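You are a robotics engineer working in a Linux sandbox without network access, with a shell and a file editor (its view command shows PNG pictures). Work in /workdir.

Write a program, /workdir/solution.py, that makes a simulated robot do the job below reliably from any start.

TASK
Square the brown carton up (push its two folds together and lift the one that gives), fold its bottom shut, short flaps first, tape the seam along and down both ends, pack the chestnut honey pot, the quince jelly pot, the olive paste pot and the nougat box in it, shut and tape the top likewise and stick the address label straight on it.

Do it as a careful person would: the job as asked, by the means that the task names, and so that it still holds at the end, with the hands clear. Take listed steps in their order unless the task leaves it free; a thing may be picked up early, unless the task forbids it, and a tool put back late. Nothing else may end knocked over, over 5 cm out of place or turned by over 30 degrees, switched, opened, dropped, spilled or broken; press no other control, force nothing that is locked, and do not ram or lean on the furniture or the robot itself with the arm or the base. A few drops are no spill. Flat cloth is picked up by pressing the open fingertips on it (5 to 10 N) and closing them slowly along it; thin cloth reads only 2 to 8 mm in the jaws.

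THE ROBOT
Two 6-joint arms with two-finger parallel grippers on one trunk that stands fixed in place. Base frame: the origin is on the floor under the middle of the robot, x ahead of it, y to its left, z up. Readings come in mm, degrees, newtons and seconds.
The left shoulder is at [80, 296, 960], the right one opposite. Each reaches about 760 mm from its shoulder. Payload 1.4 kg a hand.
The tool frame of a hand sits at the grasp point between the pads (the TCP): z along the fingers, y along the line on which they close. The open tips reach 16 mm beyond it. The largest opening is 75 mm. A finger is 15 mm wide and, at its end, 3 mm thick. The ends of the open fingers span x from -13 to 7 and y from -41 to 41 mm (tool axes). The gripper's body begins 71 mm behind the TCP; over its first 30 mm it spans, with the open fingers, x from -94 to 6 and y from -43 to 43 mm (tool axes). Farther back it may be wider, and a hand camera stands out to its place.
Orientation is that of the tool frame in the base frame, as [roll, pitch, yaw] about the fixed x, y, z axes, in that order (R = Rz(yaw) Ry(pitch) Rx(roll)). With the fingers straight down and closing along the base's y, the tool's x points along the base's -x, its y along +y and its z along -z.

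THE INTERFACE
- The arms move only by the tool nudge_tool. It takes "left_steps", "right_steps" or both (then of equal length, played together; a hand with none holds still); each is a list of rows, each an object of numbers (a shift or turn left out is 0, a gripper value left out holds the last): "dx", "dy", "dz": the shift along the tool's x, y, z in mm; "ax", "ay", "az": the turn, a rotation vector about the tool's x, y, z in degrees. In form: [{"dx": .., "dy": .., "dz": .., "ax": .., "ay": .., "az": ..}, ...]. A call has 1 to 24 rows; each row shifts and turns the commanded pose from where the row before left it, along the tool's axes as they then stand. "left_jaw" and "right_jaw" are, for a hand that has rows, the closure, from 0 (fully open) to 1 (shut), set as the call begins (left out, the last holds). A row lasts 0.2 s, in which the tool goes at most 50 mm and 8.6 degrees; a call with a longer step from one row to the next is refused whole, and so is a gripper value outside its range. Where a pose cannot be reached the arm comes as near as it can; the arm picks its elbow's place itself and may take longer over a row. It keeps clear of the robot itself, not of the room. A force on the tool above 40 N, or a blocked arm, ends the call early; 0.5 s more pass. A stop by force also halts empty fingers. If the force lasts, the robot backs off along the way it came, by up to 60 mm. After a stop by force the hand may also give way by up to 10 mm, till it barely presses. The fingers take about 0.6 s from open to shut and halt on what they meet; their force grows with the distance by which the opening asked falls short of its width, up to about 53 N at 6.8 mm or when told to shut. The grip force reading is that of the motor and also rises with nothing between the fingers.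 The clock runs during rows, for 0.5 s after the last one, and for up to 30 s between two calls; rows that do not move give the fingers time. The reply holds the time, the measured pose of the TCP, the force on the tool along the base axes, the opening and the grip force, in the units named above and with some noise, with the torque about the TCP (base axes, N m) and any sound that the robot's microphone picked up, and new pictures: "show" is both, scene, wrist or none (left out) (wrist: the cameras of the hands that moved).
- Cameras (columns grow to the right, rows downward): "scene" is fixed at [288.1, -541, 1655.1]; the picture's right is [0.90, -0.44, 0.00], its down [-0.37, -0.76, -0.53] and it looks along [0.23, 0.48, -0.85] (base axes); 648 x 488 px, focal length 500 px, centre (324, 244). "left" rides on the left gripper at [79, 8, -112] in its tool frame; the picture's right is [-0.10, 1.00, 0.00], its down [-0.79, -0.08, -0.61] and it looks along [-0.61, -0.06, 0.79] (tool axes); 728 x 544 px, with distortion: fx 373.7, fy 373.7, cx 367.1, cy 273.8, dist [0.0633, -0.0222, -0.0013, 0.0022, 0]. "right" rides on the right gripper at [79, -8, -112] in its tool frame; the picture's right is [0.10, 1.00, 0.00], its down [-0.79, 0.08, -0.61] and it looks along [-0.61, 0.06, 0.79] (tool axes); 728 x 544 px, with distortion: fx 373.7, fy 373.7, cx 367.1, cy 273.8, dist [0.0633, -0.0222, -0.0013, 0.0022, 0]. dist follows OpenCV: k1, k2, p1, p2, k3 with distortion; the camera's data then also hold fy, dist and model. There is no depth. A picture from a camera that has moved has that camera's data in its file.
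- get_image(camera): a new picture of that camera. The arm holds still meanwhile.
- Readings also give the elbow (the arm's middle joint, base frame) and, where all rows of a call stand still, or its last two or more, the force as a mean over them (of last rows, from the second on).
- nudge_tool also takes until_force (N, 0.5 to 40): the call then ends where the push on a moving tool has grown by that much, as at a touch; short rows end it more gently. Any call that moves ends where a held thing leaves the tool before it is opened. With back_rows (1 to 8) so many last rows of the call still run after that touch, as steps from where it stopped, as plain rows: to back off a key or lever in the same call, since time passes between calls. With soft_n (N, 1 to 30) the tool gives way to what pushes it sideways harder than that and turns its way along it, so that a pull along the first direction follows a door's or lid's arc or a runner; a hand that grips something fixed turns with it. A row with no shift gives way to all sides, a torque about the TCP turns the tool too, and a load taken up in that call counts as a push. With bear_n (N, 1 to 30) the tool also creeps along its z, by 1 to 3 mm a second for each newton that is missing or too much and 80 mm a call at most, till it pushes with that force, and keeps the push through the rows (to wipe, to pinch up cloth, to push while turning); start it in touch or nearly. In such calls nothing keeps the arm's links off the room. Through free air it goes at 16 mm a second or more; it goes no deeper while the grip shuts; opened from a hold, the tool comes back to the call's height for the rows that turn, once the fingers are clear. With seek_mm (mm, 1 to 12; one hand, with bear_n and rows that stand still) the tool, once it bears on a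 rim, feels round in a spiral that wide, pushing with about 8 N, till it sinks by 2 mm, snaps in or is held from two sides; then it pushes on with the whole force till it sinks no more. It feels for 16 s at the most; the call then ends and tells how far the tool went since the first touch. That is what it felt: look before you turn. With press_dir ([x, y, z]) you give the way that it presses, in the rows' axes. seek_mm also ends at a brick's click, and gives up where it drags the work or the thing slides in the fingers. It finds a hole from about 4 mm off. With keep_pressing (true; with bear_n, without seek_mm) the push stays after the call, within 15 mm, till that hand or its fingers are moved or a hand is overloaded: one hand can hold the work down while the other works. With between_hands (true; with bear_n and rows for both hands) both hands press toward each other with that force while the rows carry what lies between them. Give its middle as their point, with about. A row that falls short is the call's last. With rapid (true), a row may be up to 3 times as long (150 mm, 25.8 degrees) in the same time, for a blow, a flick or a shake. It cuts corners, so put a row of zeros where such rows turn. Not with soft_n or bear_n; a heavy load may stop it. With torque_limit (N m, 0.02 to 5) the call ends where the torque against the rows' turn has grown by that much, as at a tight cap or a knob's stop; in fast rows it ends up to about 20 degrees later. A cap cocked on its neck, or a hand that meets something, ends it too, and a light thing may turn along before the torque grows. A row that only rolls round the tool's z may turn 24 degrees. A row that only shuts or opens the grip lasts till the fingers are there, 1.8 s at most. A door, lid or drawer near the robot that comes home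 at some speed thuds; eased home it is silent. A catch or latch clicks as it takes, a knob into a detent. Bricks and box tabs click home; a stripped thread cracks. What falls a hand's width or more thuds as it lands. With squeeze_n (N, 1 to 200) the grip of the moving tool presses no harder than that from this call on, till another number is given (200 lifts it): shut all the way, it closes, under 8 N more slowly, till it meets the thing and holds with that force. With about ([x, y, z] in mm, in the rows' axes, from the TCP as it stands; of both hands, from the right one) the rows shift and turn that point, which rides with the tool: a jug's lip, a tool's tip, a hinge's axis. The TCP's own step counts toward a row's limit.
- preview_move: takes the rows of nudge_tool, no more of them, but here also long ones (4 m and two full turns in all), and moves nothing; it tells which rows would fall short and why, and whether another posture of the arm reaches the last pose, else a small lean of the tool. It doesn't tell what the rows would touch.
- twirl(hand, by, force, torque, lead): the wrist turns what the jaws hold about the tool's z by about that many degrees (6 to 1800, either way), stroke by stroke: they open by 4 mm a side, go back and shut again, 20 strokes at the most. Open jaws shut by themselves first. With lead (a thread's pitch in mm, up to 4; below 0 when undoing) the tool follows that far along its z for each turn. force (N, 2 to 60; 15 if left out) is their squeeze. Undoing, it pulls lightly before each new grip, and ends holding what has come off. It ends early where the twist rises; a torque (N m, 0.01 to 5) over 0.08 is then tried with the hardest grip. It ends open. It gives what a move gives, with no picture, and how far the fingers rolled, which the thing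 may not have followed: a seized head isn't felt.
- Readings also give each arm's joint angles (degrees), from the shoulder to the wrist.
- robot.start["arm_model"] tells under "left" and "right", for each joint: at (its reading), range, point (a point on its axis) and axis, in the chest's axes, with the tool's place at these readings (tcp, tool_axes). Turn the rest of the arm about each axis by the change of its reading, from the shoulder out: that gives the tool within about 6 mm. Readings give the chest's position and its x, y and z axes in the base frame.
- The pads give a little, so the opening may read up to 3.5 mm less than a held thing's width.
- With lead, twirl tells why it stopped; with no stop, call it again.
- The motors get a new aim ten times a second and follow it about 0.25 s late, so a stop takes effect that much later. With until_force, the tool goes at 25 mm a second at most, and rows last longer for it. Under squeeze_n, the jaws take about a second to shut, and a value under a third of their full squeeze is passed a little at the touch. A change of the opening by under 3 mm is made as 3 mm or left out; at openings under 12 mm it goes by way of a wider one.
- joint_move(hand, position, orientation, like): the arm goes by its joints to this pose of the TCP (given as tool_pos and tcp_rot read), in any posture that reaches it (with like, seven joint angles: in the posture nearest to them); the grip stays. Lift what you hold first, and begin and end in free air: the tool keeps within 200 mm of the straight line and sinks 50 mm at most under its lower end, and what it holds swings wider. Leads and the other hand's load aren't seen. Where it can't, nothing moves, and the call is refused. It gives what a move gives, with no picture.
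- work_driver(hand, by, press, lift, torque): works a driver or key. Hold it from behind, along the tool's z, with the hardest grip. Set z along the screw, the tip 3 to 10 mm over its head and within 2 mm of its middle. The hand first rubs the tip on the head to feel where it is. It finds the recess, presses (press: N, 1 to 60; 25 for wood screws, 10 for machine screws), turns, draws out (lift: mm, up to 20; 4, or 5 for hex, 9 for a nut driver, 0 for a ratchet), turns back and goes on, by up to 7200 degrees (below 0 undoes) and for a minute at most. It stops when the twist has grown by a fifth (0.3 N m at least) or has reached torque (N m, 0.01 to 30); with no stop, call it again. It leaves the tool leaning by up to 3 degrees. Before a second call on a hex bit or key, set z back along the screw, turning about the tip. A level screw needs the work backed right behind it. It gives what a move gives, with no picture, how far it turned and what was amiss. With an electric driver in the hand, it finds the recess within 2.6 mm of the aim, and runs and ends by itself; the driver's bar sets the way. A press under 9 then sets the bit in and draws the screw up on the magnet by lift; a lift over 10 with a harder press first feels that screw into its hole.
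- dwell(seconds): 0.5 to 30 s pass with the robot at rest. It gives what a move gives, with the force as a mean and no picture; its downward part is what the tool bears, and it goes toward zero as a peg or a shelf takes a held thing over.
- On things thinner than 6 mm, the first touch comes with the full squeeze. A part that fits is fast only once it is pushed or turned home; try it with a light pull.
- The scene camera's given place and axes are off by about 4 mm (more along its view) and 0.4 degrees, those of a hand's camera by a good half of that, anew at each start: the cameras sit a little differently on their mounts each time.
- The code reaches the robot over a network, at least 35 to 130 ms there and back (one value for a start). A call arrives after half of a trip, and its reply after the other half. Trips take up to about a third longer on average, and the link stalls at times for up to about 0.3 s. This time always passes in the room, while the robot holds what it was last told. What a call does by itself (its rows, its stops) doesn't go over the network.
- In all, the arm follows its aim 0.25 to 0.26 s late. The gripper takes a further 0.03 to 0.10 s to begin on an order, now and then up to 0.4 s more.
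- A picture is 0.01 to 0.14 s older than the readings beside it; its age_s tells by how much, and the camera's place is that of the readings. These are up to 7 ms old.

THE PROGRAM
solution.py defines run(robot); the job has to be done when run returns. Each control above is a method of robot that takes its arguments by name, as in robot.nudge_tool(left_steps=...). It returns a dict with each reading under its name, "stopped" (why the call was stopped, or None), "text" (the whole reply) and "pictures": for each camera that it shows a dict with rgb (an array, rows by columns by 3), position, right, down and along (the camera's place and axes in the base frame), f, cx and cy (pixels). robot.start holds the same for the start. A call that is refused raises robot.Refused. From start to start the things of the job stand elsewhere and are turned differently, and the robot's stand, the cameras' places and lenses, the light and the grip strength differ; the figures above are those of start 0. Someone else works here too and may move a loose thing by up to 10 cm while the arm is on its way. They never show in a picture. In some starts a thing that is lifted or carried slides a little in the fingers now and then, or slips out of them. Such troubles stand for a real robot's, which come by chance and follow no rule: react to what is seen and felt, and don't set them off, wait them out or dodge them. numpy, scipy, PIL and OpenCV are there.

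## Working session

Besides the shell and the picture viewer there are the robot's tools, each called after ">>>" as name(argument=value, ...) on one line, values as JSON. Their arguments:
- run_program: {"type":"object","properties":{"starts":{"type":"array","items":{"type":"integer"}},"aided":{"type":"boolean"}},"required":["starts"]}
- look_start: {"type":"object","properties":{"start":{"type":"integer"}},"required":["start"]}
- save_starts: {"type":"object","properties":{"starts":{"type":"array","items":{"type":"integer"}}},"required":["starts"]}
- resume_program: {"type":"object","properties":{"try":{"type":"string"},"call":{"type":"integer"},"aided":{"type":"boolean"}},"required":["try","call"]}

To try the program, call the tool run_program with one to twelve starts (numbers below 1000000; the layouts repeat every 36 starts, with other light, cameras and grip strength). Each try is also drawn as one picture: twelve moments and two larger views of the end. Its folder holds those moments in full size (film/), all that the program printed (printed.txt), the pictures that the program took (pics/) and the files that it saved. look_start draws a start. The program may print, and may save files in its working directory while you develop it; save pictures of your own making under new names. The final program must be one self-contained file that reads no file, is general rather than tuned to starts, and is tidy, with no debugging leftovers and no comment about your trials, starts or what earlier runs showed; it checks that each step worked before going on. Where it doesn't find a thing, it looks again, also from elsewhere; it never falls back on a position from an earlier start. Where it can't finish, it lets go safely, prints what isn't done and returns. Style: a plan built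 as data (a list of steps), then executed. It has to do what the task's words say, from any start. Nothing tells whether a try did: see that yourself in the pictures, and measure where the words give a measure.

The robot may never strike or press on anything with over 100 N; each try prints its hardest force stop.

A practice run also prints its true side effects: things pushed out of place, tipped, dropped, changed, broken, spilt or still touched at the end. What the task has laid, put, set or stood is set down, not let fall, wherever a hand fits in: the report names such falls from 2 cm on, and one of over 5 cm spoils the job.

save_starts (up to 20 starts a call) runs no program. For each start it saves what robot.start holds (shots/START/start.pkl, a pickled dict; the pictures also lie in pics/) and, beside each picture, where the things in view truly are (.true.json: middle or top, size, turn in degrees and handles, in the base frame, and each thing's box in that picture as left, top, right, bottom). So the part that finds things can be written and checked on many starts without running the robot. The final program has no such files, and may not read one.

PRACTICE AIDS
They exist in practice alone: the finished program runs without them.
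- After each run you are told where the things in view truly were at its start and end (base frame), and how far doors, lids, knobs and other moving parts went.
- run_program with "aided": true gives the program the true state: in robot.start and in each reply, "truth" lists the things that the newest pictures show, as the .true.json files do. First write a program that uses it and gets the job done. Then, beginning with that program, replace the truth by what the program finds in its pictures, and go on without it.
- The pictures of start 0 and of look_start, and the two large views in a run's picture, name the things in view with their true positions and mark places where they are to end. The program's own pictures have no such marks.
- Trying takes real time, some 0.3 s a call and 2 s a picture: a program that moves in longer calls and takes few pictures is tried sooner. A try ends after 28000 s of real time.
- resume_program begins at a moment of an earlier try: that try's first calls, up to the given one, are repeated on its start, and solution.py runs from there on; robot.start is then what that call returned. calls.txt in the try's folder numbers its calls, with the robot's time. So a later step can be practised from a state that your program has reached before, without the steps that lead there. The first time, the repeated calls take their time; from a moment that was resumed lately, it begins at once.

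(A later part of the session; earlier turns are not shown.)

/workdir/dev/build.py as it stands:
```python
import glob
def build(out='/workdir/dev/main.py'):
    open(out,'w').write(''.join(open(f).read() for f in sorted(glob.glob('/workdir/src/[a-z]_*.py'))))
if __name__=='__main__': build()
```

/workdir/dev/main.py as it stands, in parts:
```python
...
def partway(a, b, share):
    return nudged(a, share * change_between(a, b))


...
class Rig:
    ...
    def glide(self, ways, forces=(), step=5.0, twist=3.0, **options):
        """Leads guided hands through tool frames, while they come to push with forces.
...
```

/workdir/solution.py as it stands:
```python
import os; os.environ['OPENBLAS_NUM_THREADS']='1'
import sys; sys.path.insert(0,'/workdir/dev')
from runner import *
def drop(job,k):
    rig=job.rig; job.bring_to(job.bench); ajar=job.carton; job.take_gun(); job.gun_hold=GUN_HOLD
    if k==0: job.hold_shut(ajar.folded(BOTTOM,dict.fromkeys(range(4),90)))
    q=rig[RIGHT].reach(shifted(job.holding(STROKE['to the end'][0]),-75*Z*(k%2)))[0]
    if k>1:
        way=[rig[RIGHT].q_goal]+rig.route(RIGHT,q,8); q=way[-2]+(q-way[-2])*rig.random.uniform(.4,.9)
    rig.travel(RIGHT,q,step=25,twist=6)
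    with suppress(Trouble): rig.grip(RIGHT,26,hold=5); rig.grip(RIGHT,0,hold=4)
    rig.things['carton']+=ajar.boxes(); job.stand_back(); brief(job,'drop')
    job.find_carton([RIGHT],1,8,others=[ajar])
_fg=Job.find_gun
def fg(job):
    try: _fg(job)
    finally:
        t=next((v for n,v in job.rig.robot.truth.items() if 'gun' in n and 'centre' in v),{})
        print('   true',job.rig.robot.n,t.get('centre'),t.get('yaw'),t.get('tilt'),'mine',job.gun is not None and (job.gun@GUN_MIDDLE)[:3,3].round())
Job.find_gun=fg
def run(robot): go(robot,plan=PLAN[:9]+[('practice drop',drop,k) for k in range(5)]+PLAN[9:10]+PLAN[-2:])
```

```bash
cd /workdir; cp dev/solution_110.py solution.py; cat dev/gl.sh; for s in 301 314; do echo == $s; bash dev/gl.sh 118_start$s | cut -c1-170 | head -70; done
```

```text
#!/bin/bash
for r in "$@"; do echo "=== $r"; sed -n '/^>> 9/,$p' /workdir/runs/$r/log.txt | grep "true\|RETRY\|STOP\|draw\|^right \[[^]]*\] -\?[0-9]\|grasp\|BUG\|^>> \(10\|21\|24\)\|^push\|@attempt" | sed 's/\.0\b//g; s/  */ /g' | cut -c1-110; done
== 301
=== 118_start301
 true 340 [454, -594, 749] 20 0 mine [ 458. -595. 749.]
 grasp [ 0.3 0.5 -0.7 0.4 -0.1 0.1] 22
 true 354 [445, -580, 749] 34 0 mine [ 448. -582. 749.]
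 grasp [-1.8 -1. -0.7 -0.1 0.4 -0. ] 22
>> 10 practice drop 739s
 true 392 [614, -365, 790] 162 90 mine [ 619. -368. 772.]
right [22.8 57.5 77.6] -42 196 [ 467.9 -532.8 0. ] 110 44 475
 grasp [-0.3 0.7 -0.6 0.4 0.3 -0.5] 54.4
 true 411 [422, -466, 749] -137 0 mine [ 426. -468. 749.]
 grasp [-0.4 0.4 0.7 -0.1 0.2 -0.2] 22
 true 456 [572, -382, 769] 124 90 mine [ 575. -385. 767.]
right [15.2 37.7 76.2] -31 224 [ 508.7 -511.7 0. ] 114 81 469
 grasp [-0. 0.2 0.1 0.3 -0.1 -0.2] 57.6
 true 475 [437, -476, 749] -130 0 mine [ 440. -479. 749.]
 grasp [-0.7 -0.6 0.3 -0.3 -0.1 -0.3] 22
 true 498 [537, -479, 769] 138 90 mine [ 539. -483. 768.]
right [14.8 32.2 61.4] -26 135 [ 352.4 -555.2 0. ] 155 29 441
 grasp [-0. 1.1 -0.5 0.3 -0. -0.3] 57.2
 true 516 [389, -484, 749] 138 0 mine [ 392. -486. 749.]
 grasp [-0.5 0.8 0.4 0.5 -0.2 -0.5] 22
 true 529 [446, -564, 749] 38 0 mine [ 448. -564. 749.]
 grasp [ 0. 0.3 -0.3 0.2 -0.2 -0.2] 22
 true 563 [521, -535, 749] 33 0 mine [ 523. -536. 749.]
 grasp [-0.5 1. -0.3 0.3 0.1 -0.2] 22
 true 607 [589, -476, 749] 85 0 mine [ 591. -478. 749.]
 draw [ 5.8 1.6 11.8] [-19. -3.5 -1.6]
 draw [ 4.7 1.2 10.3] [-76.7 -15.4 -0.7]
 true 621 [510, -497, 749] 100 0 mine [ 512. -498. 749.]
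 grasp [-0.4 0.3 -0. 0.4 -0.1 -0.1] 22
 true 633 [447, -574, 749] 36 0 mine [ 449. -574. 749.]
 grasp [ 0.1 1.4 -0.1 0.4 0.1 0.3] 22
 true 734 [447, -579, 749] 33 0 mine [ 450. -580. 749.]
 grasp [ 0.8 0.5 0.7 0.3 -0.4 0.1] 22
 true 748 [454, -589, 749] 21 0 mine [ 457. -591. 749.]
== 314
=== 118_start314
 true 413 [542, -487, 749] 14 0 mine [ 540. -488. 749.]
 grasp [-0.6 1.6 -1.1 0.5 0.2 -0.3] 21.8
 true 427 [521, -462, 749] 42 0 mine [ 519. -463. 749.]
 grasp [-1. 0.1 -0.9 -0.3 0.5 -0.1] 21.8
>> 10 practice drop 886s
 true 457 [591, -456, 769] 116 90 mine [ 587. -457. 768.]
 grasp [-1.5 -0.1 0. 0. 0.2 0.1] 53.8
 true 469 [474, -460, 769] 116 90 mine [ 471. -460. 768.]
right [11.2 42.7 78.2] -31 244 [ 520.5 -476. 0. ] 125 74 449
 grasp [-0.5 -2.1 -0.3 -0.3 0.2 0.4] 53.8
 true 489 [453, -462, 749] -121 0 mine [ 451. -465. 749.]
 grasp [-0.3 0.3 1. -0. -0.1 -0.2] 21.8
 true 523 [585, -409, 749] 43 0 mine [ 581. -409. 749.]
 grasp [-1.1 1.3 -0.8 0.4 0.3 0.2] 21.8
 true 538 [520, -456, 749] 43 0 mine [ 517. -456. 749.]
 grasp [ 0.5 -0.6 0.5 -0.4 0.3 0. ] 21.8
 true 564 [630, -360, 749] 114 0 mine [ 626. -360. 749.]
 draw [ 7.4 1.6 10.3] [-15.5 -5.8 -0.5]
 draw [ 5. 1.3 12. ] [-72.4 -22.7 0.2]
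 true 576 [558, -385, 749] 140 0 mine [ 554. -388. 749.]
 grasp [-3.5 0.9 -0.6 -0.2 0.8 -0.2] 21.8
 true 588 [542, -426, 749] 83 0 mine [ 538. -428. 749.]
 grasp [ 0.4 0.4 -0.1 0.6 -0.2 -0.4] 21.8
 true 603 [519, -457, 749] 44 0 mine [ 518. -457. 749.]
 grasp [-0.4 -1.3 -0.3 -0.3 0.4 -0.1] 21.8
 true 633 [531, -459, 749] 41 0 mine [ 528. -460. 749.]
 grasp [-0.6 1.3 0.6 0.3 -0.2 0.2] 21.8
 true 677 [577, -434, 769] 119 90 mine [ 573. -436. 768.]
right [ 13.2 48.4 107. ] -50 169 [ 475.6 -511.1 0. ] 148 39 504
 grasp [ 0.7 -0.1 0.3 -0.3 0. -0.1] 57.3
 STOP#685 stopped in row 13 (right hand): the held thing left the tool; the commanded pose is now the measured
RETRY stopped in row 13 (right hand): the held thing left the tool; the commanded pose is now the measured one
 true 710 [516, -510, 749] 164 0 mine [ 514. -512. 749.]
 grasp [-3.3 -1.5 -0.4 -0.4 0.7 0.1] 21.8
 true 724 [519, -476, 749] 93 0 mine [ 515. -477. 749.]
 grasp [ 0.6 -0.2 -0.8 -0.1 0. -0. ] 21.8
 true 736 [516, -468, 749] 64 0 mine [ 512. -469. 749.]
 grasp [ 0.1 -0.1 -0.6 0.4 0.4 -0.2] 21.8
 true 834 [525, -460, 749] 42 0 mine [ 523. -460. 749.]
 grasp [ 0.2 0.6 1.4 0.4 -0.4 -0. ] 21.8
 true 848 [540, -484, 749] 15 0 mine [ 539. -486. 749.]
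```

```bash
cd /workdir; cat dev/final.py; python dev/build.py; python dev/final.py; wc solution.py; grep -n "print\|HOOK\|# dev\|truth\|open(\|__import__\|traceback" solution.py; python -m pyflakes solution.py 2>&1 | head; awk 'length>130' solution.py | wc -l; head -40 solution.py
```

```text
"""writes the self-contained program"""
import glob,re,ast,sys
s=''.join(open(f).read() for f in sorted(glob.glob('/workdir/src/[a-z]_*.py')))
head,tail=s.split('\ndef run(robot):')
head=head.replace('def HOOK(*a): pass\n\n\n','')
head='\n'.join(l for l in head.split('\n') if not re.match(r'\s*(print|HOOK)\(',l) and not l.endswith('# dev'))
for a,b in [
 ("        way = offers[0][self.rig.choose(hand, *offers, ('carton', *skip), width, work, other=other)]\n        return way\n","        return offers[0][self.rig.choose(hand, *offers, ('carton', *skip), width, work, other=other)]\n"),
 ("off = rig.glide({hand: way[k] for hand, way in ways.items()}, {hand: force","rig.glide({hand: way[k] for hand, way in ways.items()}, {hand: force"),
 ("off = rig.glide({hand: partway(","rig.glide({hand: partway("),
 ("off = rig.glide({LEFT: frame}, step=12)","rig.glide({LEFT: frame}, step=12)"),
 ]:
    assert head.count(a)==1,a
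    head=head.replace(a,b)
s=head+'\ndef run(robot):'+tail
tree=ast.parse(s)
words=re.findall(r'\w+',s)
for n in ast.walk(tree):
    if isinstance(n,(ast.FunctionDef,ast.ClassDef)) and words.count(n.name)<2 and n.name!='run' and not n.name.startswith('__'): print('unused def',n.name)
    if isinstance(n,(ast.Import,ast.ImportFrom)):
        for a in n.names:
            if words.count(a.asname or a.name)<2: print('unused import',a.name)
    if isinstance(n,ast.Attribute) and isinstance(n.ctx,ast.Store) and not any(isinstance(m,ast.Attribute) and m.attr==n.attr and isinstance(m.ctx,ast.Load) for m in ast.walk(tree)): print('unused attr',n.attr)
    if isinstance(n,ast.FunctionDef):
        st={m.id for m in ast.walk(n) if isinstance(m,ast.Name) and isinstance(m.ctx,ast.Store)}|{a.arg for a in n.args.args}
        ld={m.id for m in ast.walk(n) if isinstance(m,ast.Name) and isinstance(m.ctx,ast.Load)}
        if st-ld-{'_','self'}: print('unused local',n.name,st-ld-{'_','self'})
for n in tree.body:
    if isinstance(n,ast.Assign):
        for m in ast.walk(n):
            if isinstance(m,ast.Name) and isinstance(m.ctx,ast.Store) and words.count(m.id)<2: print('unused const',m.id)
print(len(s.split('\n')),'lines; longest',max(map(len,s.split('\n'))),'; over 130:',sum(len(l)>130 for l in s.split('\n')))
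open(sys.argv[1] if len(sys.argv)>1 else '/workdir/solution.py','w').write(s)
unused attr lift
2740 lines; longest 130 ; over 130: 0
  2739  17653 143733 solution.py
1412:HOOKING = {LEFT: 30.0, RIGHT: 70.0}
1695:        ways, cost = self.low_ways(carton, carton.ahead, (25, 38, 45), (-20, 20), points, HOOKING[LEFT])
1696:        return ways[self.rig.choose(LEFT, ways[:, [0, 1, -2]], cost, ['carton', *skip], HOOKING[LEFT], [], other=other, apart=14)]
1712:        ways, cost = self.low_ways(carton, carton.left, (25, 45, 55), (-50, 35), points, HOOKING[RIGHT])
1713:        return ways[self.rig.choose(RIGHT, ways[:, [0, 1, 7, 11, -1]], cost, ['carton', *skip], HOOKING[RIGHT], [],
1719:        rig.travel(hand, way[0], jaws={hand: HOOKING[hand]}, margin=15)
1720:        rig.guide(hand, TIP - np.sign(way[0, 2, 1]) * (HOOKING[hand] / 2 + TIP_HALF[1]) * Y)
1819:        rig.travel(LEFT, way[0], jaws={LEFT: HOOKING[LEFT]}, margin=15)
2737:            print(f'Stopped: {trouble}. Not done:', '; '.join(name for name, *_ in PLAN[index:]))
2739:    print('The carton is packed, taped and labelled.')
python3.13: No module named pyflakes
0
"""Square up, shut, tape, pack and label a carton with two arms. Lengths in mm, angles in degrees."""
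import re
from contextlib import contextmanager, suppress
from itertools import product

import cv2
import numpy as np
from scipy.ndimage import map_coordinates
from scipy.spatial.transform import Rotation

LEFT, RIGHT = 'left', 'right'
HANDS = (LEFT, RIGHT)
SIDE = {LEFT: -1.0, RIGHT: 1.0}
X, Y, Z = np.eye(3)
DOWN = np.diag([-1.0, 1.0, -1.0])
TABLE = 720.0


class Trouble(Exception):
    """A step could not be done."""


class NoRoom(Trouble):
    """No way was found to do a thing; nothing has moved yet."""


class Stopped(Trouble):
    """The robot ended a move early."""


# ---------------------------------------------------------------- geometry

def vec(*values):
    return np.array(values, float)


def norm(v):
    return np.linalg.norm(v, axis=-1)
```

```bash
cd /workdir; cp solution.py dev/solution_119.py; sed -n '/    def grasp(self/,/def let_go/p' solution.py; grep -n "\.lift\b\|lift=" solution.py | head
```

```text
    def grasp(self, hand, before, frame, width, squeeze):
        """Takes the open fingers to a frame from one before it, and shuts them."""
        rig = self.rig
        rig.travel(hand, before, jaws={hand: width}, margin=15)
        rig.guide(hand, 0 * Z)
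        for share in (0.15, 0.3, 0.8, 1):
            rig.glide({hand: partway(before, frame, share)}, step=10)
        if norm(off[hand][:3]) > 9:
            raise Trouble(f'the {hand} fingers are held up')
        rig.grip(hand, 0, hold=6, squeeze_n=squeeze)
        rig[hand].taken_at = frame
        return rig[hand].width

    def let_go(self, hand, width=20.0, back=55.0):
997:    def __init__(self, spot, opened=FLAT, tipped=0.0, flaps=np.zeros((2, 4)), lift=0.0):
998:        self.spot, self.opened, self.tipped, self.lift = np.array(spot, float), opened, tipped, lift
1033:        return state.changed(flaps=self.flaps + KEPT * (state.flaps - self.flaps), lift=0, tipped=90 * round(state.tipped / 90))
1866:            states = [carton, carton, carton.changed(lift=60), goal.changed(lift=40),
2123:    def tip_over(self, goal, spot, lift=14.0, run_in=0.0):
2135:        low = [short.changed(lift=29), goal.changed(lift=25)] * bool(run_in)
2136:        path = [start] * 2 + [state.changed(lift=height) for state, height in zip(path, lifts)] + low + [goal] * 2
```

```bash
cd /workdir; python - <<'E'
s=open('dev/final.py').read()
s=s.replace(''' ("off = rig.glide({hand: partway(","rig.glide({hand: partway("),\n''','')
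s=s.replace("print(len(s.split","""import symtable,builtins
top=symtable.symtable(s,'s','exec'); known={x.get_name() for x in top.get_symbols() if x.is_assigned() or x.is_imported()}|set(dir(builtins))
def walk(t):
    for x in t.get_symbols():
        if x.is_global() and x.is_referenced() and x.get_name() not in known: print('UNDEFINED',t.get_name(),x.get_name())
    for c in t.get_children(): walk(c)
walk(top)
stored={m.attr for m in ast.walk(tree) if isinstance(m,ast.Attribute) and isinstance(m.ctx,ast.Store)}|{m.name for m in ast.walk(tree) if isinstance(m,ast.FunctionDef)}
for m in ast.walk(tree):
    if isinstance(m,ast.Attribute) and isinstance(m.value,ast.Name) and m.value.id in('self','rig','arm','Job','job') and m.attr not in stored: print('UNDEFINED ATTR',m.attr,m.lineno)
print(len(s.split""",1)
open('dev/final.py','w').write(s)
E
python dev/final.py; cp solution.py dev/solution_119.py; sed -n 995,1012p solution.py; sed -n 1,30p dev/sim.py
```

```text
unused attr lift
2740 lines; longest 130 ; over 130: 0
    """

    def __init__(self, spot, opened=FLAT, tipped=0.0, flaps=np.zeros((2, 4)), lift=0.0):
        self.spot, self.opened, self.tipped, self.lift = np.array(spot, float), opened, tipped, lift
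        self.flaps = np.array(flaps, float)
        end = HINGE[FRONT] + (FLAP if sin(tipped) > 0 else CARD / 2)
        height = abs(cos(tipped)) * (CARD + sin(opened) * WIDTH / 2) + abs(sin(tipped)) * end
        self.frame = (flat_pose(*spot, TABLE + height + lift) @ pose(rotation=spin(1, tipped) @ axes(X, Y))
                      @ pose(-cos(opened) * WIDTH / 2 * X))
        self.ahead, self.left = spin(2, spot[2]).T[:2]
        self.upper_end = TOP if tipped < 0 else BOTTOM

    def changed(self, **changes):
        return Carton(**{key: getattr(self, key) for key in ('spot', 'opened', 'tipped', 'flaps', 'lift')} | changes)

    def moved(self, move):
        return self.changed(spot=np.r_[place(move, np.r_[self.spot[:2], 0])[:2], self.spot[2] + yaw_of(move[:3, 0])])

"""whole plan on an ideal robot with known layouts: planning failures"""
import sys,io,contextlib,multiprocessing as mp
from dv import *
import dv
WORLDS=pickle.load(open('/workdir/dev/worlds.pkl','rb'))
class Blank:
    def sees(s,p): return np.ones(len(p),bool)
class Fake:
    Refused=KeyError
    def __init__(s,start): s.start=start; s.n=0; s.rows=0; s.pics=0
    def reply(s):
        r={'stopped':None,'text':'heard: rip'*(s.job.rig[RIGHT].carried=='gun'),'t':0}; s.n+=1
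        for h in HANDS:
            r[h+'_tool_pos']=s.T[h][:3,3].tolist(); r[h+'_tcp_rot']=Rotation.from_matrix(s.T[h][:3,:3]).as_euler('xyz',degrees=True).tolist(); r[h+'_width']=s.w[h]; r[h+'_wrist_force']=[0,0,0]; r[h+'_gripper_force']=0
        return r
    def nudge_tool(s,**k):
        s.rows+=max(len(k.get(h+'_steps',[])) for h in HANDS)
        for h in HANDS:
            for r in k.get(h+'_steps',[]):
                d=vec(r['dx'],r['dy'],r['dz']); a=vec(r['ax'],r['ay'],r['az']); assert norm(d)<=50 and norm(a)<=8.6,r
                s.T[h]=s.T[h]@pose(d,turn(a))
            if h+'_jaw' in k:
                s.w[h]=75*(1-k[h+'_jaw'])
                if k[h+'_jaw']==1 and 'squeeze_n' in k:
                    p=s.job.rig[h].goal[:3,3][None]; d={n:min(b.distance(p)[0] for b in bs) for n,bs in s.job.rig.things.items() if bs}; n=min(d,key=d.get)
                    s.w[h]=0.2 if d[n]>8 else {'gun':54 if s.job.gun is not None and tilt_of(s.job.gun)%180 else 21.8,'carton':2.9,NOUGAT:38.7,HONEY:51,OLIVE:51,QUINCE:51}.get(n,.2)
        return s.reply()
    def dwell(s,**k): return s.reply()
    joint_move=dwell
class F2:
```

>>> run_program(starts=[396,397,398,399,400,401])

```text
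start 396: the program ran to its end; ended at 1682 s after 886 calls; force stops 0; side effects: none; picture: runs/119_start396/film.png
truly, at the start (base frame, mm): brown carton middle [441.0, -71.0, 722.0], turned -73.0 degrees; chestnut honey pot middle [611.0, 291.0, 753.0], turned 149.0 degrees; brown carton inside top [398.0, -84.0, 803.0], turned -73.0 degrees; quince jelly pot middle [414.0, 142.0, 753.0], turned -2.0 degrees; olive paste pot middle [475.0, 221.0, 753.0], turned -7.0 degrees; nougat box middle [464.0, 318.0, 755.0], turned 105.0 degrees; address label middle [606.0, 160.0, 795.0], turned -95.0 degrees; brown carton left bottom flap middle [348.0, -68.0, 728.0], turned to 0.0 degrees (shut 90.0, open 0.0); brown carton front bottom flap middle [353.0, -98.0, 722.0], turned to 0.0 degrees (shut 90.0, open 0.0); brown carton left wall middle [432.0, -42.0, 728.0], turned to 2.0 degrees (shut 90.0, open 0.0); brown carton back bottom flap middle [400.0, -251.0, 731.0], turned to 0.0 degrees (shut 90.0, open 0.0); brown carton right bottom flap middle [413.0, -278.0, 725.0], turned to -0.0 degrees (shut 90.0, open 0.0); brown carton back wall middle [487.0, -224.0, 731.0], turned to 178.0 degrees (shut 90.0, open 0.0); brown carton left top flap middle [515.0, -17.0, 728.0], turned to 0.0 degrees (shut 90.0, open 0.0); brown carton front top flap middle [528.0, -45.0, 722.0], turned to 0.0 degrees (shut 90.0, open 0.0); brown carton right wall middle [496.0, -253.0, 725.0], turned to 2.0 degrees (shut 90.0, open 0.0)
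truly, at the end (base frame, mm): brown carton middle [357.0, -162.0, 772.0], turned 122.0 degrees; address label middle [400.0, -131.0, 825.0], turned -147.0 degrees; brown carton front top flap middle [392.0, -141.0, 823.0], turned to 90.3 degrees (shut 90.0, open 0.0); brown carton left top flap middle [464.0, -179.0, 819.0], turned to 90.0 degrees (shut 90.0, open 0.0); brown carton left wall middle [486.0, -214.0, 772.0], turned to 89.8 degrees (shut 90.0, open 0.0); red tape gun middle [536.0, -449.0, 749.0], turned 24.0 degrees; brown carton back top flap middle [461.0, -97.0, 823.0], turned to 90.1 degrees (shut 90.0, open 0.0); brown carton front bottom flap middle [392.0, -141.0, 722.0], turned to 90.0 degrees (shut 90.0, open 0.0); brown carton right top flap middle [389.0, -58.0, 819.0], turned to 90.0 degrees (shut 90.0, open 0.0)
truly, parts that move: brown carton left bottom flap turns from 90 (shut) to 0 (open) degrees: 0 at the start, -0.3 to 98.5 on the way, 89.7 at the end; brown carton front bottom flap turns from 90 (shut) to 0 (open) degrees: 0 at the start, -2.8 to 90.3 on the way, 90 at the end; brown carton left wall turns from 90 (shut) to 0 (open) degrees: 2 at the start, 2 to 133.7 on the way, 89.8 at the end; brown carton back bottom flap turns from 90 (shut) to 0 (open) degrees: 0 at the start, -61.6 to 90.3 on the way, 90 at the end; brown carton right bottom flap turns from 90 (shut) to 0 (open) degrees: -0 at the start, -17.5 to 98.5 on the way, 89.7 at the end; brown carton back wall turns from 90 (shut) to 0 (open) degrees: 178 at the start, 46.3 to 178 on the way, 90.2 at the end; brown carton left top flap turns from 90 (shut) to 0 (open) degrees: 0 at the start, -28.2 to 98.3 on the way, 90 at the end; brown carton front top flap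 turns from 90 (shut) to 0 (open) degrees: 0 at the start, -2.3 to 90.3 on the way, 90.3 at the end
The carton is packed, taped and labelled.

start 397: the program ran to its end; ended at 1684 s after 912 calls; force stops 0; side effects: none; picture: runs/119_start397/film.png
truly, at the start (base frame, mm): brown carton middle [495.0, -92.0, 722.0], turned -100.0 degrees; chestnut honey pot middle [374.0, 275.0, 753.0], turned -92.0 degrees; brown carton inside top [452.0, -84.0, 803.0], turned -100.0 degrees; quince jelly pot middle [401.0, 184.0, 753.0], turned 172.0 degrees; olive paste pot middle [483.0, 114.0, 753.0], turned -63.0 degrees; nougat box middle [586.0, 194.0, 755.0], turned 18.0 degrees; address label middle [631.0, 66.0, 795.0], turned -86.0 degrees; brown carton front bottom flap middle [405.0, -77.0, 722.0], turned to 0.0 degrees (shut 90.0, open 0.0); brown carton left bottom flap middle [414.0, -48.0, 728.0], turned to 0.0 degrees (shut 90.0, open 0.0); brown carton back bottom flap middle [379.0, -234.0, 731.0], turned to 0.0 degrees (shut 90.0, open 0.0); brown carton right bottom flap middle [378.0, -265.0, 725.0], turned to -0.0 degrees (shut 90.0, open 0.0); brown carton left wall middle [500.0, -62.0, 728.0], turned to 2.0 degrees (shut 90.0, open 0.0); brown carton back wall middle [469.0, -249.0, 731.0], turned to 178.0 degrees (shut 90.0, open 0.0); brown carton right wall middle [464.0, -279.0, 725.0], turned to 2.0 degrees (shut 90.0, open 0.0); label feeder middle [657.0, 68.0, 757.0], turned -86.0 degrees; brown carton left top flap middle [587.0, -77.0, 728.0], turned to 0.0 degrees (shut 90.0, open 0.0)
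truly, at the end (base frame, mm): brown carton middle [335.0, -221.0, 772.0], turned 121.0 degrees; address label middle [431.0, -157.0, 825.0], turned -148.0 degrees; brown carton front top flap middle [369.0, -200.0, 823.0], turned to 90.1 degrees (shut 90.0, open 0.0); brown carton left top flap middle [440.0, -239.0, 819.0], turned to 90.0 degrees (shut 90.0, open 0.0); brown carton left wall middle [462.0, -274.0, 772.0], turned to 88.9 degrees (shut 90.0, open 0.0); brown carton right top flap middle [368.0, -116.0, 819.0], turned to 90.0 degrees (shut 90.0, open 0.0); brown carton back top flap middle [439.0, -155.0, 823.0], turned to 90.3 degrees (shut 90.0, open 0.0); red tape gun middle [475.0, -469.0, 749.0], turned 2.0 degrees; brown carton back wall middle [474.0, -135.0, 772.0], turned to 91.1 degrees (shut 90.0, open 0.0)
truly, parts that move: brown carton front bottom flap turns from 90 (shut) to 0 (open) degrees: 0 at the start, -2.9 to 90.3 on the way, 90 at the end; brown carton left bottom flap turns from 90 (shut) to 0 (open) degrees: 0 at the start, -0.3 to 98.7 on the way, 89.7 at the end; brown carton back bottom flap turns from 90 (shut) to 0 (open) degrees: 0 at the start, -61.7 to 90.3 on the way, 90 at the end; brown carton right bottom flap turns from 90 (shut) to 0 (open) degrees: -0 at the start, -16.2 to 98.9 on the way, 89.7 at the end; brown carton left wall turns from 90 (shut) to 0 (open) degrees: 2 at the start, 2 to 129.8 on the way, 88.9 at the end; brown carton back wall turns from 90 (shut) to 0 (open) degrees: 178 at the start, 50.2 to 178 on the way, 91.1 at the end; brown carton right wall turns from 90 (shut) to 0 (open) degrees: 2 at the start, 2 to 129.8 on the way, 88.9 at the end; brown carton left top flap turns from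 90 (shut) to 0 (open) degrees: 0 at the start, -28.2 to 97.5 on the way, 90 at the end
The carton is packed, taped and labelled.

start 398: the program ran to its end; ended at 1803 s after 954 calls; force stops 0; side effects: none; picture: runs/119_start398/film.png
truly, at the start (base frame, mm): brown carton middle [445.0, -230.0, 722.0], turned -90.0 degrees; chestnut honey pot middle [449.0, 18.0, 753.0], turned 155.0 degrees; brown carton inside top [400.0, -230.0, 803.0], turned -90.0 degrees; quince jelly pot middle [357.0, 73.0, 753.0], turned -109.0 degrees; olive paste pot middle [455.0, 130.0, 753.0], turned 30.0 degrees; nougat box middle [476.0, -73.0, 755.0], turned 83.0 degrees; address label middle [560.0, -10.0, 795.0], turned -90.0 degrees; brown carton left bottom flap middle [357.0, -200.0, 728.0], turned to 0.0 degrees (shut 90.0, open 0.0); brown carton front bottom flap middle [354.0, -230.0, 722.0], turned to 0.0 degrees (shut 90.0, open 0.0); brown carton left wall middle [445.0, -200.0, 728.0], turned to 2.0 degrees (shut 90.0, open 0.0); brown carton left top flap middle [532.0, -200.0, 728.0], turned to 0.0 degrees (shut 90.0, open 0.0); brown carton back bottom flap middle [354.0, -390.0, 731.0], turned to 0.0 degrees (shut 90.0, open 0.0); brown carton front top flap middle [536.0, -230.0, 722.0], turned to 0.0 degrees (shut 90.0, open 0.0); brown carton back wall middle [445.0, -390.0, 731.0], turned to 178.0 degrees (shut 90.0, open 0.0); small sauce bottle middle [440.0, 679.0, 800.0], turned -90.0 degrees; brown carton back top flap middle [536.0, -390.0, 731.0], turned to 0.0 degrees (shut 90.0, open 0.0)
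truly, at the end (base frame, mm): brown carton middle [336.0, -223.0, 772.0], turned 121.0 degrees; address label middle [375.0, -196.0, 826.0], turned -149.0 degrees; brown carton front top flap middle [371.0, -203.0, 823.0], turned to 90.2 degrees (shut 90.0, open 0.0); brown carton left top flap middle [443.0, -243.0, 819.0], turned to 89.9 degrees (shut 90.0, open 0.0); brown carton left wall middle [463.0, -278.0, 772.0], turned to 89.8 degrees (shut 90.0, open 0.0); brown carton back top flap middle [442.0, -161.0, 823.0], turned to 90.1 degrees (shut 90.0, open 0.0); brown carton right top flap middle [370.0, -120.0, 819.0], turned to 89.9 degrees (shut 90.0, open 0.0); brown carton front bottom flap middle [371.0, -203.0, 722.0], turned to 90.0 degrees (shut 90.0, open 0.0); brown carton right wall middle [350.0, -85.0, 772.0], turned to 89.8 degrees (shut 90.0, open 0.0); brown carton back wall middle [477.0, -140.0, 772.0], turned to 90.2 degrees (shut 90.0, open 0.0); red tape gun middle [465.0, -612.0, 749.0], turned 11.0 degrees
truly, parts that move: brown carton left bottom flap turns from 90 (shut) to 0 (open) degrees: 0 at the start, -1.3 to 98.8 on the way, 89.7 at the end; brown carton front bottom flap turns from 90 (shut) to 0 (open) degrees: 0 at the start, -1.5 to 90.3 on the way, 90 at the end; brown carton left wall turns from 90 (shut) to 0 (open) degrees: 2 at the start, 2 to 132 on the way, 89.8 at the end; brown carton left top flap turns from 90 (shut) to 0 (open) degrees: 0 at the start, -27.9 to 98 on the way, 89.9 at the end; brown carton back bottom flap turns from 90 (shut) to 0 (open) degrees: 0 at the start, -52.7 to 90.3 on the way, 90 at the end; brown carton front top flap turns from 90 (shut) to 0 (open) degrees: 0 at the start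, -1.2 to 90.3 on the way, 90.2 at the end; brown carton back wall turns from 90 (shut) to 0 (open) degrees: 178 at the start, 48 to 178 on the way, 90.2 at the end; brown carton back top flap turns from 90 (shut) to 0 (open) degrees: 0 at the start, -5.9 to 90.3 on the way, 90.1 at the end
The carton is packed, taped and labelled.

start 399: the program ran to its end; ended at 1585 s after 873 calls; force stops 0; side effects: none; picture: runs/119_start399/film.png
truly, at the start (base frame, mm): brown carton middle [395.0, -130.0, 722.0], turned -90.0 degrees; chestnut honey pot middle [265.0, 113.0, 753.0], turned 59.0 degrees; brown carton inside top [350.0, -130.0, 803.0], turned -90.0 degrees; quince jelly pot middle [318.0, 222.0, 753.0], turned 138.0 degrees; olive paste pot middle [236.0, 199.0, 753.0], turned -99.0 degrees; nougat box middle [408.0, 201.0, 755.0], turned 21.0 degrees; address label middle [510.0, 90.0, 795.0], turned -90.0 degrees; brown carton left bottom flap middle [308.0, -100.0, 728.0], turned to 0.0 degrees (shut 90.0, open 0.0); brown carton front bottom flap middle [304.0, -130.0, 722.0], turned to 0.0 degrees (shut 90.0, open 0.0); brown carton left wall middle [395.0, -100.0, 728.0], turned to 2.0 degrees (shut 90.0, open 0.0); small sauce bottle middle [390.0, 779.0, 800.0], turned -90.0 degrees; brown carton back bottom flap middle [304.0, -290.0, 731.0], turned to 0.0 degrees (shut 90.0, open 0.0); brown carton left top flap middle [482.0, -100.0, 728.0], turned to 0.0 degrees (shut 90.0, open 0.0); brown carton front top flap middle [486.0, -130.0, 722.0], turned to 0.0 degrees (shut 90.0, open 0.0); brown carton back wall middle [395.0, -290.0, 731.0], turned to 178.0 degrees (shut 90.0, open 0.0); brown carton right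 bottom flap middle [307.0, -320.0, 725.0], turned to -0.0 degrees (shut 90.0, open 0.0)
truly, at the end (base frame, mm): brown carton middle [336.0, -225.0, 772.0], turned 119.0 degrees; address label middle [382.0, -201.0, 825.0], turned -151.0 degrees; brown carton front top flap middle [371.0, -206.0, 823.0], turned to 90.2 degrees (shut 90.0, open 0.0); brown carton left top flap middle [441.0, -248.0, 819.0], turned to 89.9 degrees (shut 90.0, open 0.0); brown carton left wall middle [461.0, -284.0, 772.0], turned to 89.8 degrees (shut 90.0, open 0.0); red tape gun middle [416.0, -507.0, 749.0], turned 10.0 degrees; brown carton back top flap middle [443.0, -166.0, 823.0], turned to 90.1 degrees (shut 90.0, open 0.0); brown carton right top flap middle [373.0, -123.0, 819.0], turned to 89.9 degrees (shut 90.0, open 0.0); brown carton front bottom flap middle [371.0, -206.0, 722.0], turned to 90.0 degrees (shut 90.0, open 0.0); brown carton right wall middle [354.0, -88.0, 772.0], turned to 89.8 degrees (shut 90.0, open 0.0); brown carton back wall middle [479.0, -146.0, 772.0], turned to 90.2 degrees (shut 90.0, open 0.0)
truly, parts that move: brown carton left bottom flap turns from 90 (shut) to 0 (open) degrees: 0 at the start, -1.2 to 97.5 on the way, 89.7 at the end; brown carton front bottom flap turns from 90 (shut) to 0 (open) degrees: 0 at the start, -4 to 90.3 on the way, 90 at the end; brown carton left wall turns from 90 (shut) to 0 (open) degrees: 2 at the start, 2 to 129.4 on the way, 89.8 at the end; brown carton back bottom flap turns from 90 (shut) to 0 (open) degrees: 0 at the start, -62 to 90.3 on the way, 90 at the end; brown carton left top flap turns from 90 (shut) to 0 (open) degrees: 0 at the start, -28.1 to 98.9 on the way, 89.9 at the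 end; brown carton front top flap turns from 90 (shut) to 0 (open) degrees: 0 at the start, -0.6 to 90.3 on the way, 90.2 at the end; brown carton back wall turns from 90 (shut) to 0 (open) degrees: 178 at the start, 50.6 to 178 on the way, 90.2 at the end; brown carton right bottom flap turns from 90 (shut) to 0 (open) degrees: -0 at the start, -11.5 to 95.1 on the way, 89.7 at the end
The carton is packed, taped and labelled.

start 400: the program ran to its end; ended at 1750 s after 950 calls; force stops 0; side effects: none; picture: runs/119_start400/film.png
truly, at the start (base frame, mm): brown carton middle [395.0, -130.0, 722.0], turned -90.0 degrees; chestnut honey pot middle [315.0, 32.0, 753.0], turned -118.0 degrees; brown carton inside top [350.0, -130.0, 803.0], turned -90.0 degrees; quince jelly pot middle [565.0, -26.0, 753.0], turned 92.0 degrees; olive paste pot middle [422.0, 35.0, 753.0], turned -28.0 degrees; nougat box middle [525.0, 195.0, 755.0], turned 96.0 degrees; address label middle [510.0, 90.0, 795.0], turned -90.0 degrees; brown carton left bottom flap middle [308.0, -100.0, 728.0], turned to 0.0 degrees (shut 90.0, open 0.0); brown carton front bottom flap middle [304.0, -130.0, 722.0], turned to 0.0 degrees (shut 90.0, open 0.0); brown carton back bottom flap middle [304.0, -290.0, 731.0], turned to 0.0 degrees (shut 90.0, open 0.0); brown carton left wall middle [395.0, -100.0, 728.0], turned to 2.0 degrees (shut 90.0, open 0.0); brown carton back wall middle [395.0, -290.0, 731.0], turned to 178.0 degrees (shut 90.0, open 0.0); brown carton left top flap middle [482.0, -100.0, 728.0], turned to 0.0 degrees (shut 90.0, open 0.0); brown carton front top flap middle [486.0, -130.0, 722.0], turned to 0.0 degrees (shut 90.0, open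 0.0); brown carton back top flap middle [486.0, -290.0, 731.0], turned to 0.0 degrees (shut 90.0, open 0.0); small sauce bottle middle [390.0, 779.0, 800.0], turned -90.0 degrees
truly, at the end (base frame, mm): brown carton middle [342.0, -214.0, 772.0], turned 124.0 degrees; address label middle [432.0, -144.0, 825.0], turned -144.0 degrees; brown carton front top flap middle [375.0, -191.0, 823.0], turned to 90.1 degrees (shut 90.0, open 0.0); brown carton left top flap middle [447.0, -226.0, 819.0], turned to 89.9 degrees (shut 90.0, open 0.0); brown carton left wall middle [471.0, -259.0, 772.0], turned to 88.2 degrees (shut 90.0, open 0.0); red tape gun middle [421.0, -515.0, 749.0], turned 11.0 degrees; brown carton right top flap middle [369.0, -106.0, 819.0], turned to 89.9 degrees (shut 90.0, open 0.0); brown carton back top flap middle [441.0, -141.0, 823.0], turned to 90.2 degrees (shut 90.0, open 0.0); brown carton front bottom flap middle [375.0, -191.0, 722.0], turned to 90.0 degrees (shut 90.0, open 0.0); brown carton right wall middle [346.0, -73.0, 772.0], turned to 88.2 degrees (shut 90.0, open 0.0); brown carton back wall middle [475.0, -118.0, 772.0], turned to 91.8 degrees (shut 90.0, open 0.0)
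truly, parts that move: brown carton left bottom flap turns from 90 (shut) to 0 (open) degrees: 0 at the start, -0.1 to 100.2 on the way, 89.7 at the end; brown carton front bottom flap turns from 90 (shut) to 0 (open) degrees: 0 at the start, -3.2 to 90.3 on the way, 90 at the end; brown carton back bottom flap turns from 90 (shut) to 0 (open) degrees: 0 at the start, -59.8 to 90.3 on the way, 90 at the end; brown carton left wall turns from 90 (shut) to 0 (open) degrees: 2 at the start, 2 to 132 on the way, 88.2 at the end; brown carton back wall turns from 90 (shut) to 0 (open) degrees: 178 at the start, 48 to 178 on the way, 91.8 at the end; brown carton left top flap turns from 90 (shut) to 0 (open) degrees: 0 at the start, -28.1 to 96.9 on the way, 89.9 at the end; brown carton front top flap turns from 90 (shut) to 0 (open) degrees: 0 at the start, -0.5 to 90.3 on the way, 90.1 at the end; brown carton back top flap turns from 90 (shut) to 0 (open) degrees: 0 at the start, -1.8 to 90.3 on the way, 90.2 at the end
The carton is packed, taped and labelled.

start 401: the program ran to its end; ended at 1640 s after 852 calls; force stops 0; side effects: none; picture: runs/119_start401/film.png
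truly, at the start (base frame, mm): brown carton middle [368.0, -72.0, 722.0], turned -85.0 degrees; chestnut honey pot middle [424.0, 147.0, 753.0], turned -100.0 degrees; brown carton inside top [324.0, -76.0, 803.0], turned -85.0 degrees; quince jelly pot middle [435.0, 317.0, 753.0], turned -91.0 degrees; olive paste pot middle [496.0, 233.0, 753.0], turned 62.0 degrees; nougat box middle [328.0, 273.0, 755.0], turned -130.0 degrees; address label middle [591.0, 113.0, 795.0], turned -116.0 degrees; brown carton left bottom flap middle [279.0, -49.0, 728.0], turned to 0.0 degrees (shut 90.0, open 0.0); brown carton front bottom flap middle [277.0, -79.0, 722.0], turned to 0.0 degrees (shut 90.0, open 0.0); brown carton left wall middle [366.0, -42.0, 728.0], turned to 2.0 degrees (shut 90.0, open 0.0); brown carton left top flap middle [453.0, -35.0, 728.0], turned to 0.0 degrees (shut 90.0, open 0.0); brown carton back bottom flap middle [290.0, -239.0, 731.0], turned to 0.0 degrees (shut 90.0, open 0.0); brown carton front top flap middle [459.0, -65.0, 722.0], turned to 0.0 degrees (shut 90.0, open 0.0); brown carton back wall middle [381.0, -232.0, 731.0], turned to 178.0 degrees (shut 90.0, open 0.0); brown carton right bottom flap middle [296.0, -269.0, 725.0], turned to -0.0 degrees (shut 90.0, open 0.0); brown carton back top flap middle [472.0, -224.0, 731.0], turned to 0.0 degrees (shut 90.0, open 0.0)
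truly, at the end (base frame, mm): brown carton middle [357.0, -166.0, 772.0], turned 124.0 degrees; address label middle [449.0, -104.0, 825.0], turned -146.0 degrees; brown carton front top flap middle [391.0, -143.0, 823.0], turned to 90.1 degrees (shut 90.0, open 0.0); brown carton left top flap middle [465.0, -179.0, 819.0], turned to 89.9 degrees (shut 90.0, open 0.0); red tape gun middle [481.0, -505.0, 749.0], turned 17.0 degrees; brown carton left wall middle [488.0, -212.0, 772.0], turned to 89.9 degrees (shut 90.0, open 0.0); brown carton back top flap middle [459.0, -97.0, 823.0], turned to 90.2 degrees (shut 90.0, open 0.0); brown carton front bottom flap middle [391.0, -143.0, 722.0], turned to 90.0 degrees (shut 90.0, open 0.0); brown carton right top flap middle [385.0, -61.0, 819.0], turned to 89.9 degrees (shut 90.0, open 0.0)
truly, parts that move: brown carton left bottom flap turns from 90 (shut) to 0 (open) degrees: 0 at the start, 0 to 98.1 on the way, 89.7 at the end; brown carton front bottom flap turns from 90 (shut) to 0 (open) degrees: 0 at the start, -1.6 to 90.3 on the way, 90 at the end; brown carton left wall turns from 90 (shut) to 0 (open) degrees: 2 at the start, 2 to 131.9 on the way, 89.9 at the end; brown carton left top flap turns from 90 (shut) to 0 (open) degrees: 0 at the start, -27.9 to 98 on the way, 89.9 at the end; brown carton back bottom flap turns from 90 (shut) to 0 (open) degrees: 0 at the start, -39.2 to 90.3 on the way, 90 at the end; brown carton front top flap turns from 90 (shut) to 0 (open) degrees: 0 at the start, -0.3 to 90.3 on the way, 90.1 at the end; brown carton back wall turns from 90 (shut) to 0 (open) degrees: 178 at the start, 48.1 to 178 on the way, 90.1 at the end; brown carton right bottom flap turns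 from 90 (shut) to 0 (open) degrees: -0 at the start, -3.8 to 98 on the way, 89.7 at the end
The carton is packed, taped and labelled.
```

```bash
cd /workdir; cmp solution.py dev/solution_119.py && echo same119; cat dev/verify.py; python dev/verify.py 119; for s in 396 397 398 399 400 401; do echo $s $(grep -c -i "stopped\|left the tool" runs/119_start$s/calls.txt) $(grep -c -i thud runs/119_start$s/calls.txt); done; head -5 runs/119_start396/calls.txt | cut -c1-200
```

```text
same119
import sys,glob,os,cv2,numpy as np
rows=[]
for d in sorted(sum([glob.glob(f'/workdir/runs/{a}*') for a in sys.argv[1:]],[])):
    P=sorted((int(os.path.basename(f).split('_')[0]),f.split('_')[-1][0],f) for f in glob.glob(d+'/pics/*.png'))
    g=[i for i in range(1,len(P)) if P[i][0]-P[i-1][0]>52 and P[i-1][1]=='r']
    def ends(i):
        j=next(k for k in range(i+2,len(P)) if P[k][1]=='l' and P[k-1][1]!='s')
        while P[j+1][1]=='l': j+=1
        k=j+1
        while k+1<len(P) and P[k+1][1]=='r': k+=1
        return [j,k]
    try:
        b,t=ends(g[0]),ends(g[-1])
        ins=[i for i in range(b[1]+1,g[-1]) if P[i][1]=='l' and P[i][0]-P[i-1][0]>10 and P[i+1][0]-P[i][0]>2][-1]
        lab=next(i for i in range(t[1]+1,len(P)) if P[i][1]=='r' and P[i][0]-P[i-1][0]>25)
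        idx=b+[ins]+t+[lab]
    except Exception as e: print(d,'?',repr(e)); idx=list(range(len(P)-6,len(P)))
    ims=[cv2.resize(cv2.imread(P[i][2])[0:330,147:587],(252,189),interpolation=cv2.INTER_AREA) for i in idx]
    cv2.putText(ims[0],d.split('start')[1],(4,22),0,.8,(0,255,255),2); rows.append(np.hstack(ims)); print(d[14:],len(g),[P[i][0] for i in idx])
cv2.imwrite('/workdir/v/m.png',np.vstack(rows))
119_start396 2 [473, 476, 644, 867, 870, 915]
119_start397 2 [471, 474, 646, 870, 873, 936]
119_start398 2 [511, 514, 685, 912, 915, 978]
119_start399 2 [454, 458, 606, 832, 835, 901]
119_start400 2 [510, 513, 683, 908, 911, 974]
119_start401 2 [453, 456, 604, 831, 834, 878]
396 0 0
397 0 0
398 0 0
399 0 0
400 0 0
401 0 0
1 0.1 s get_image
2 0.2 s get_image
3 1.1 s joint_move
4 2.5 s nudge_tool
5 3.3 s joint_move
```

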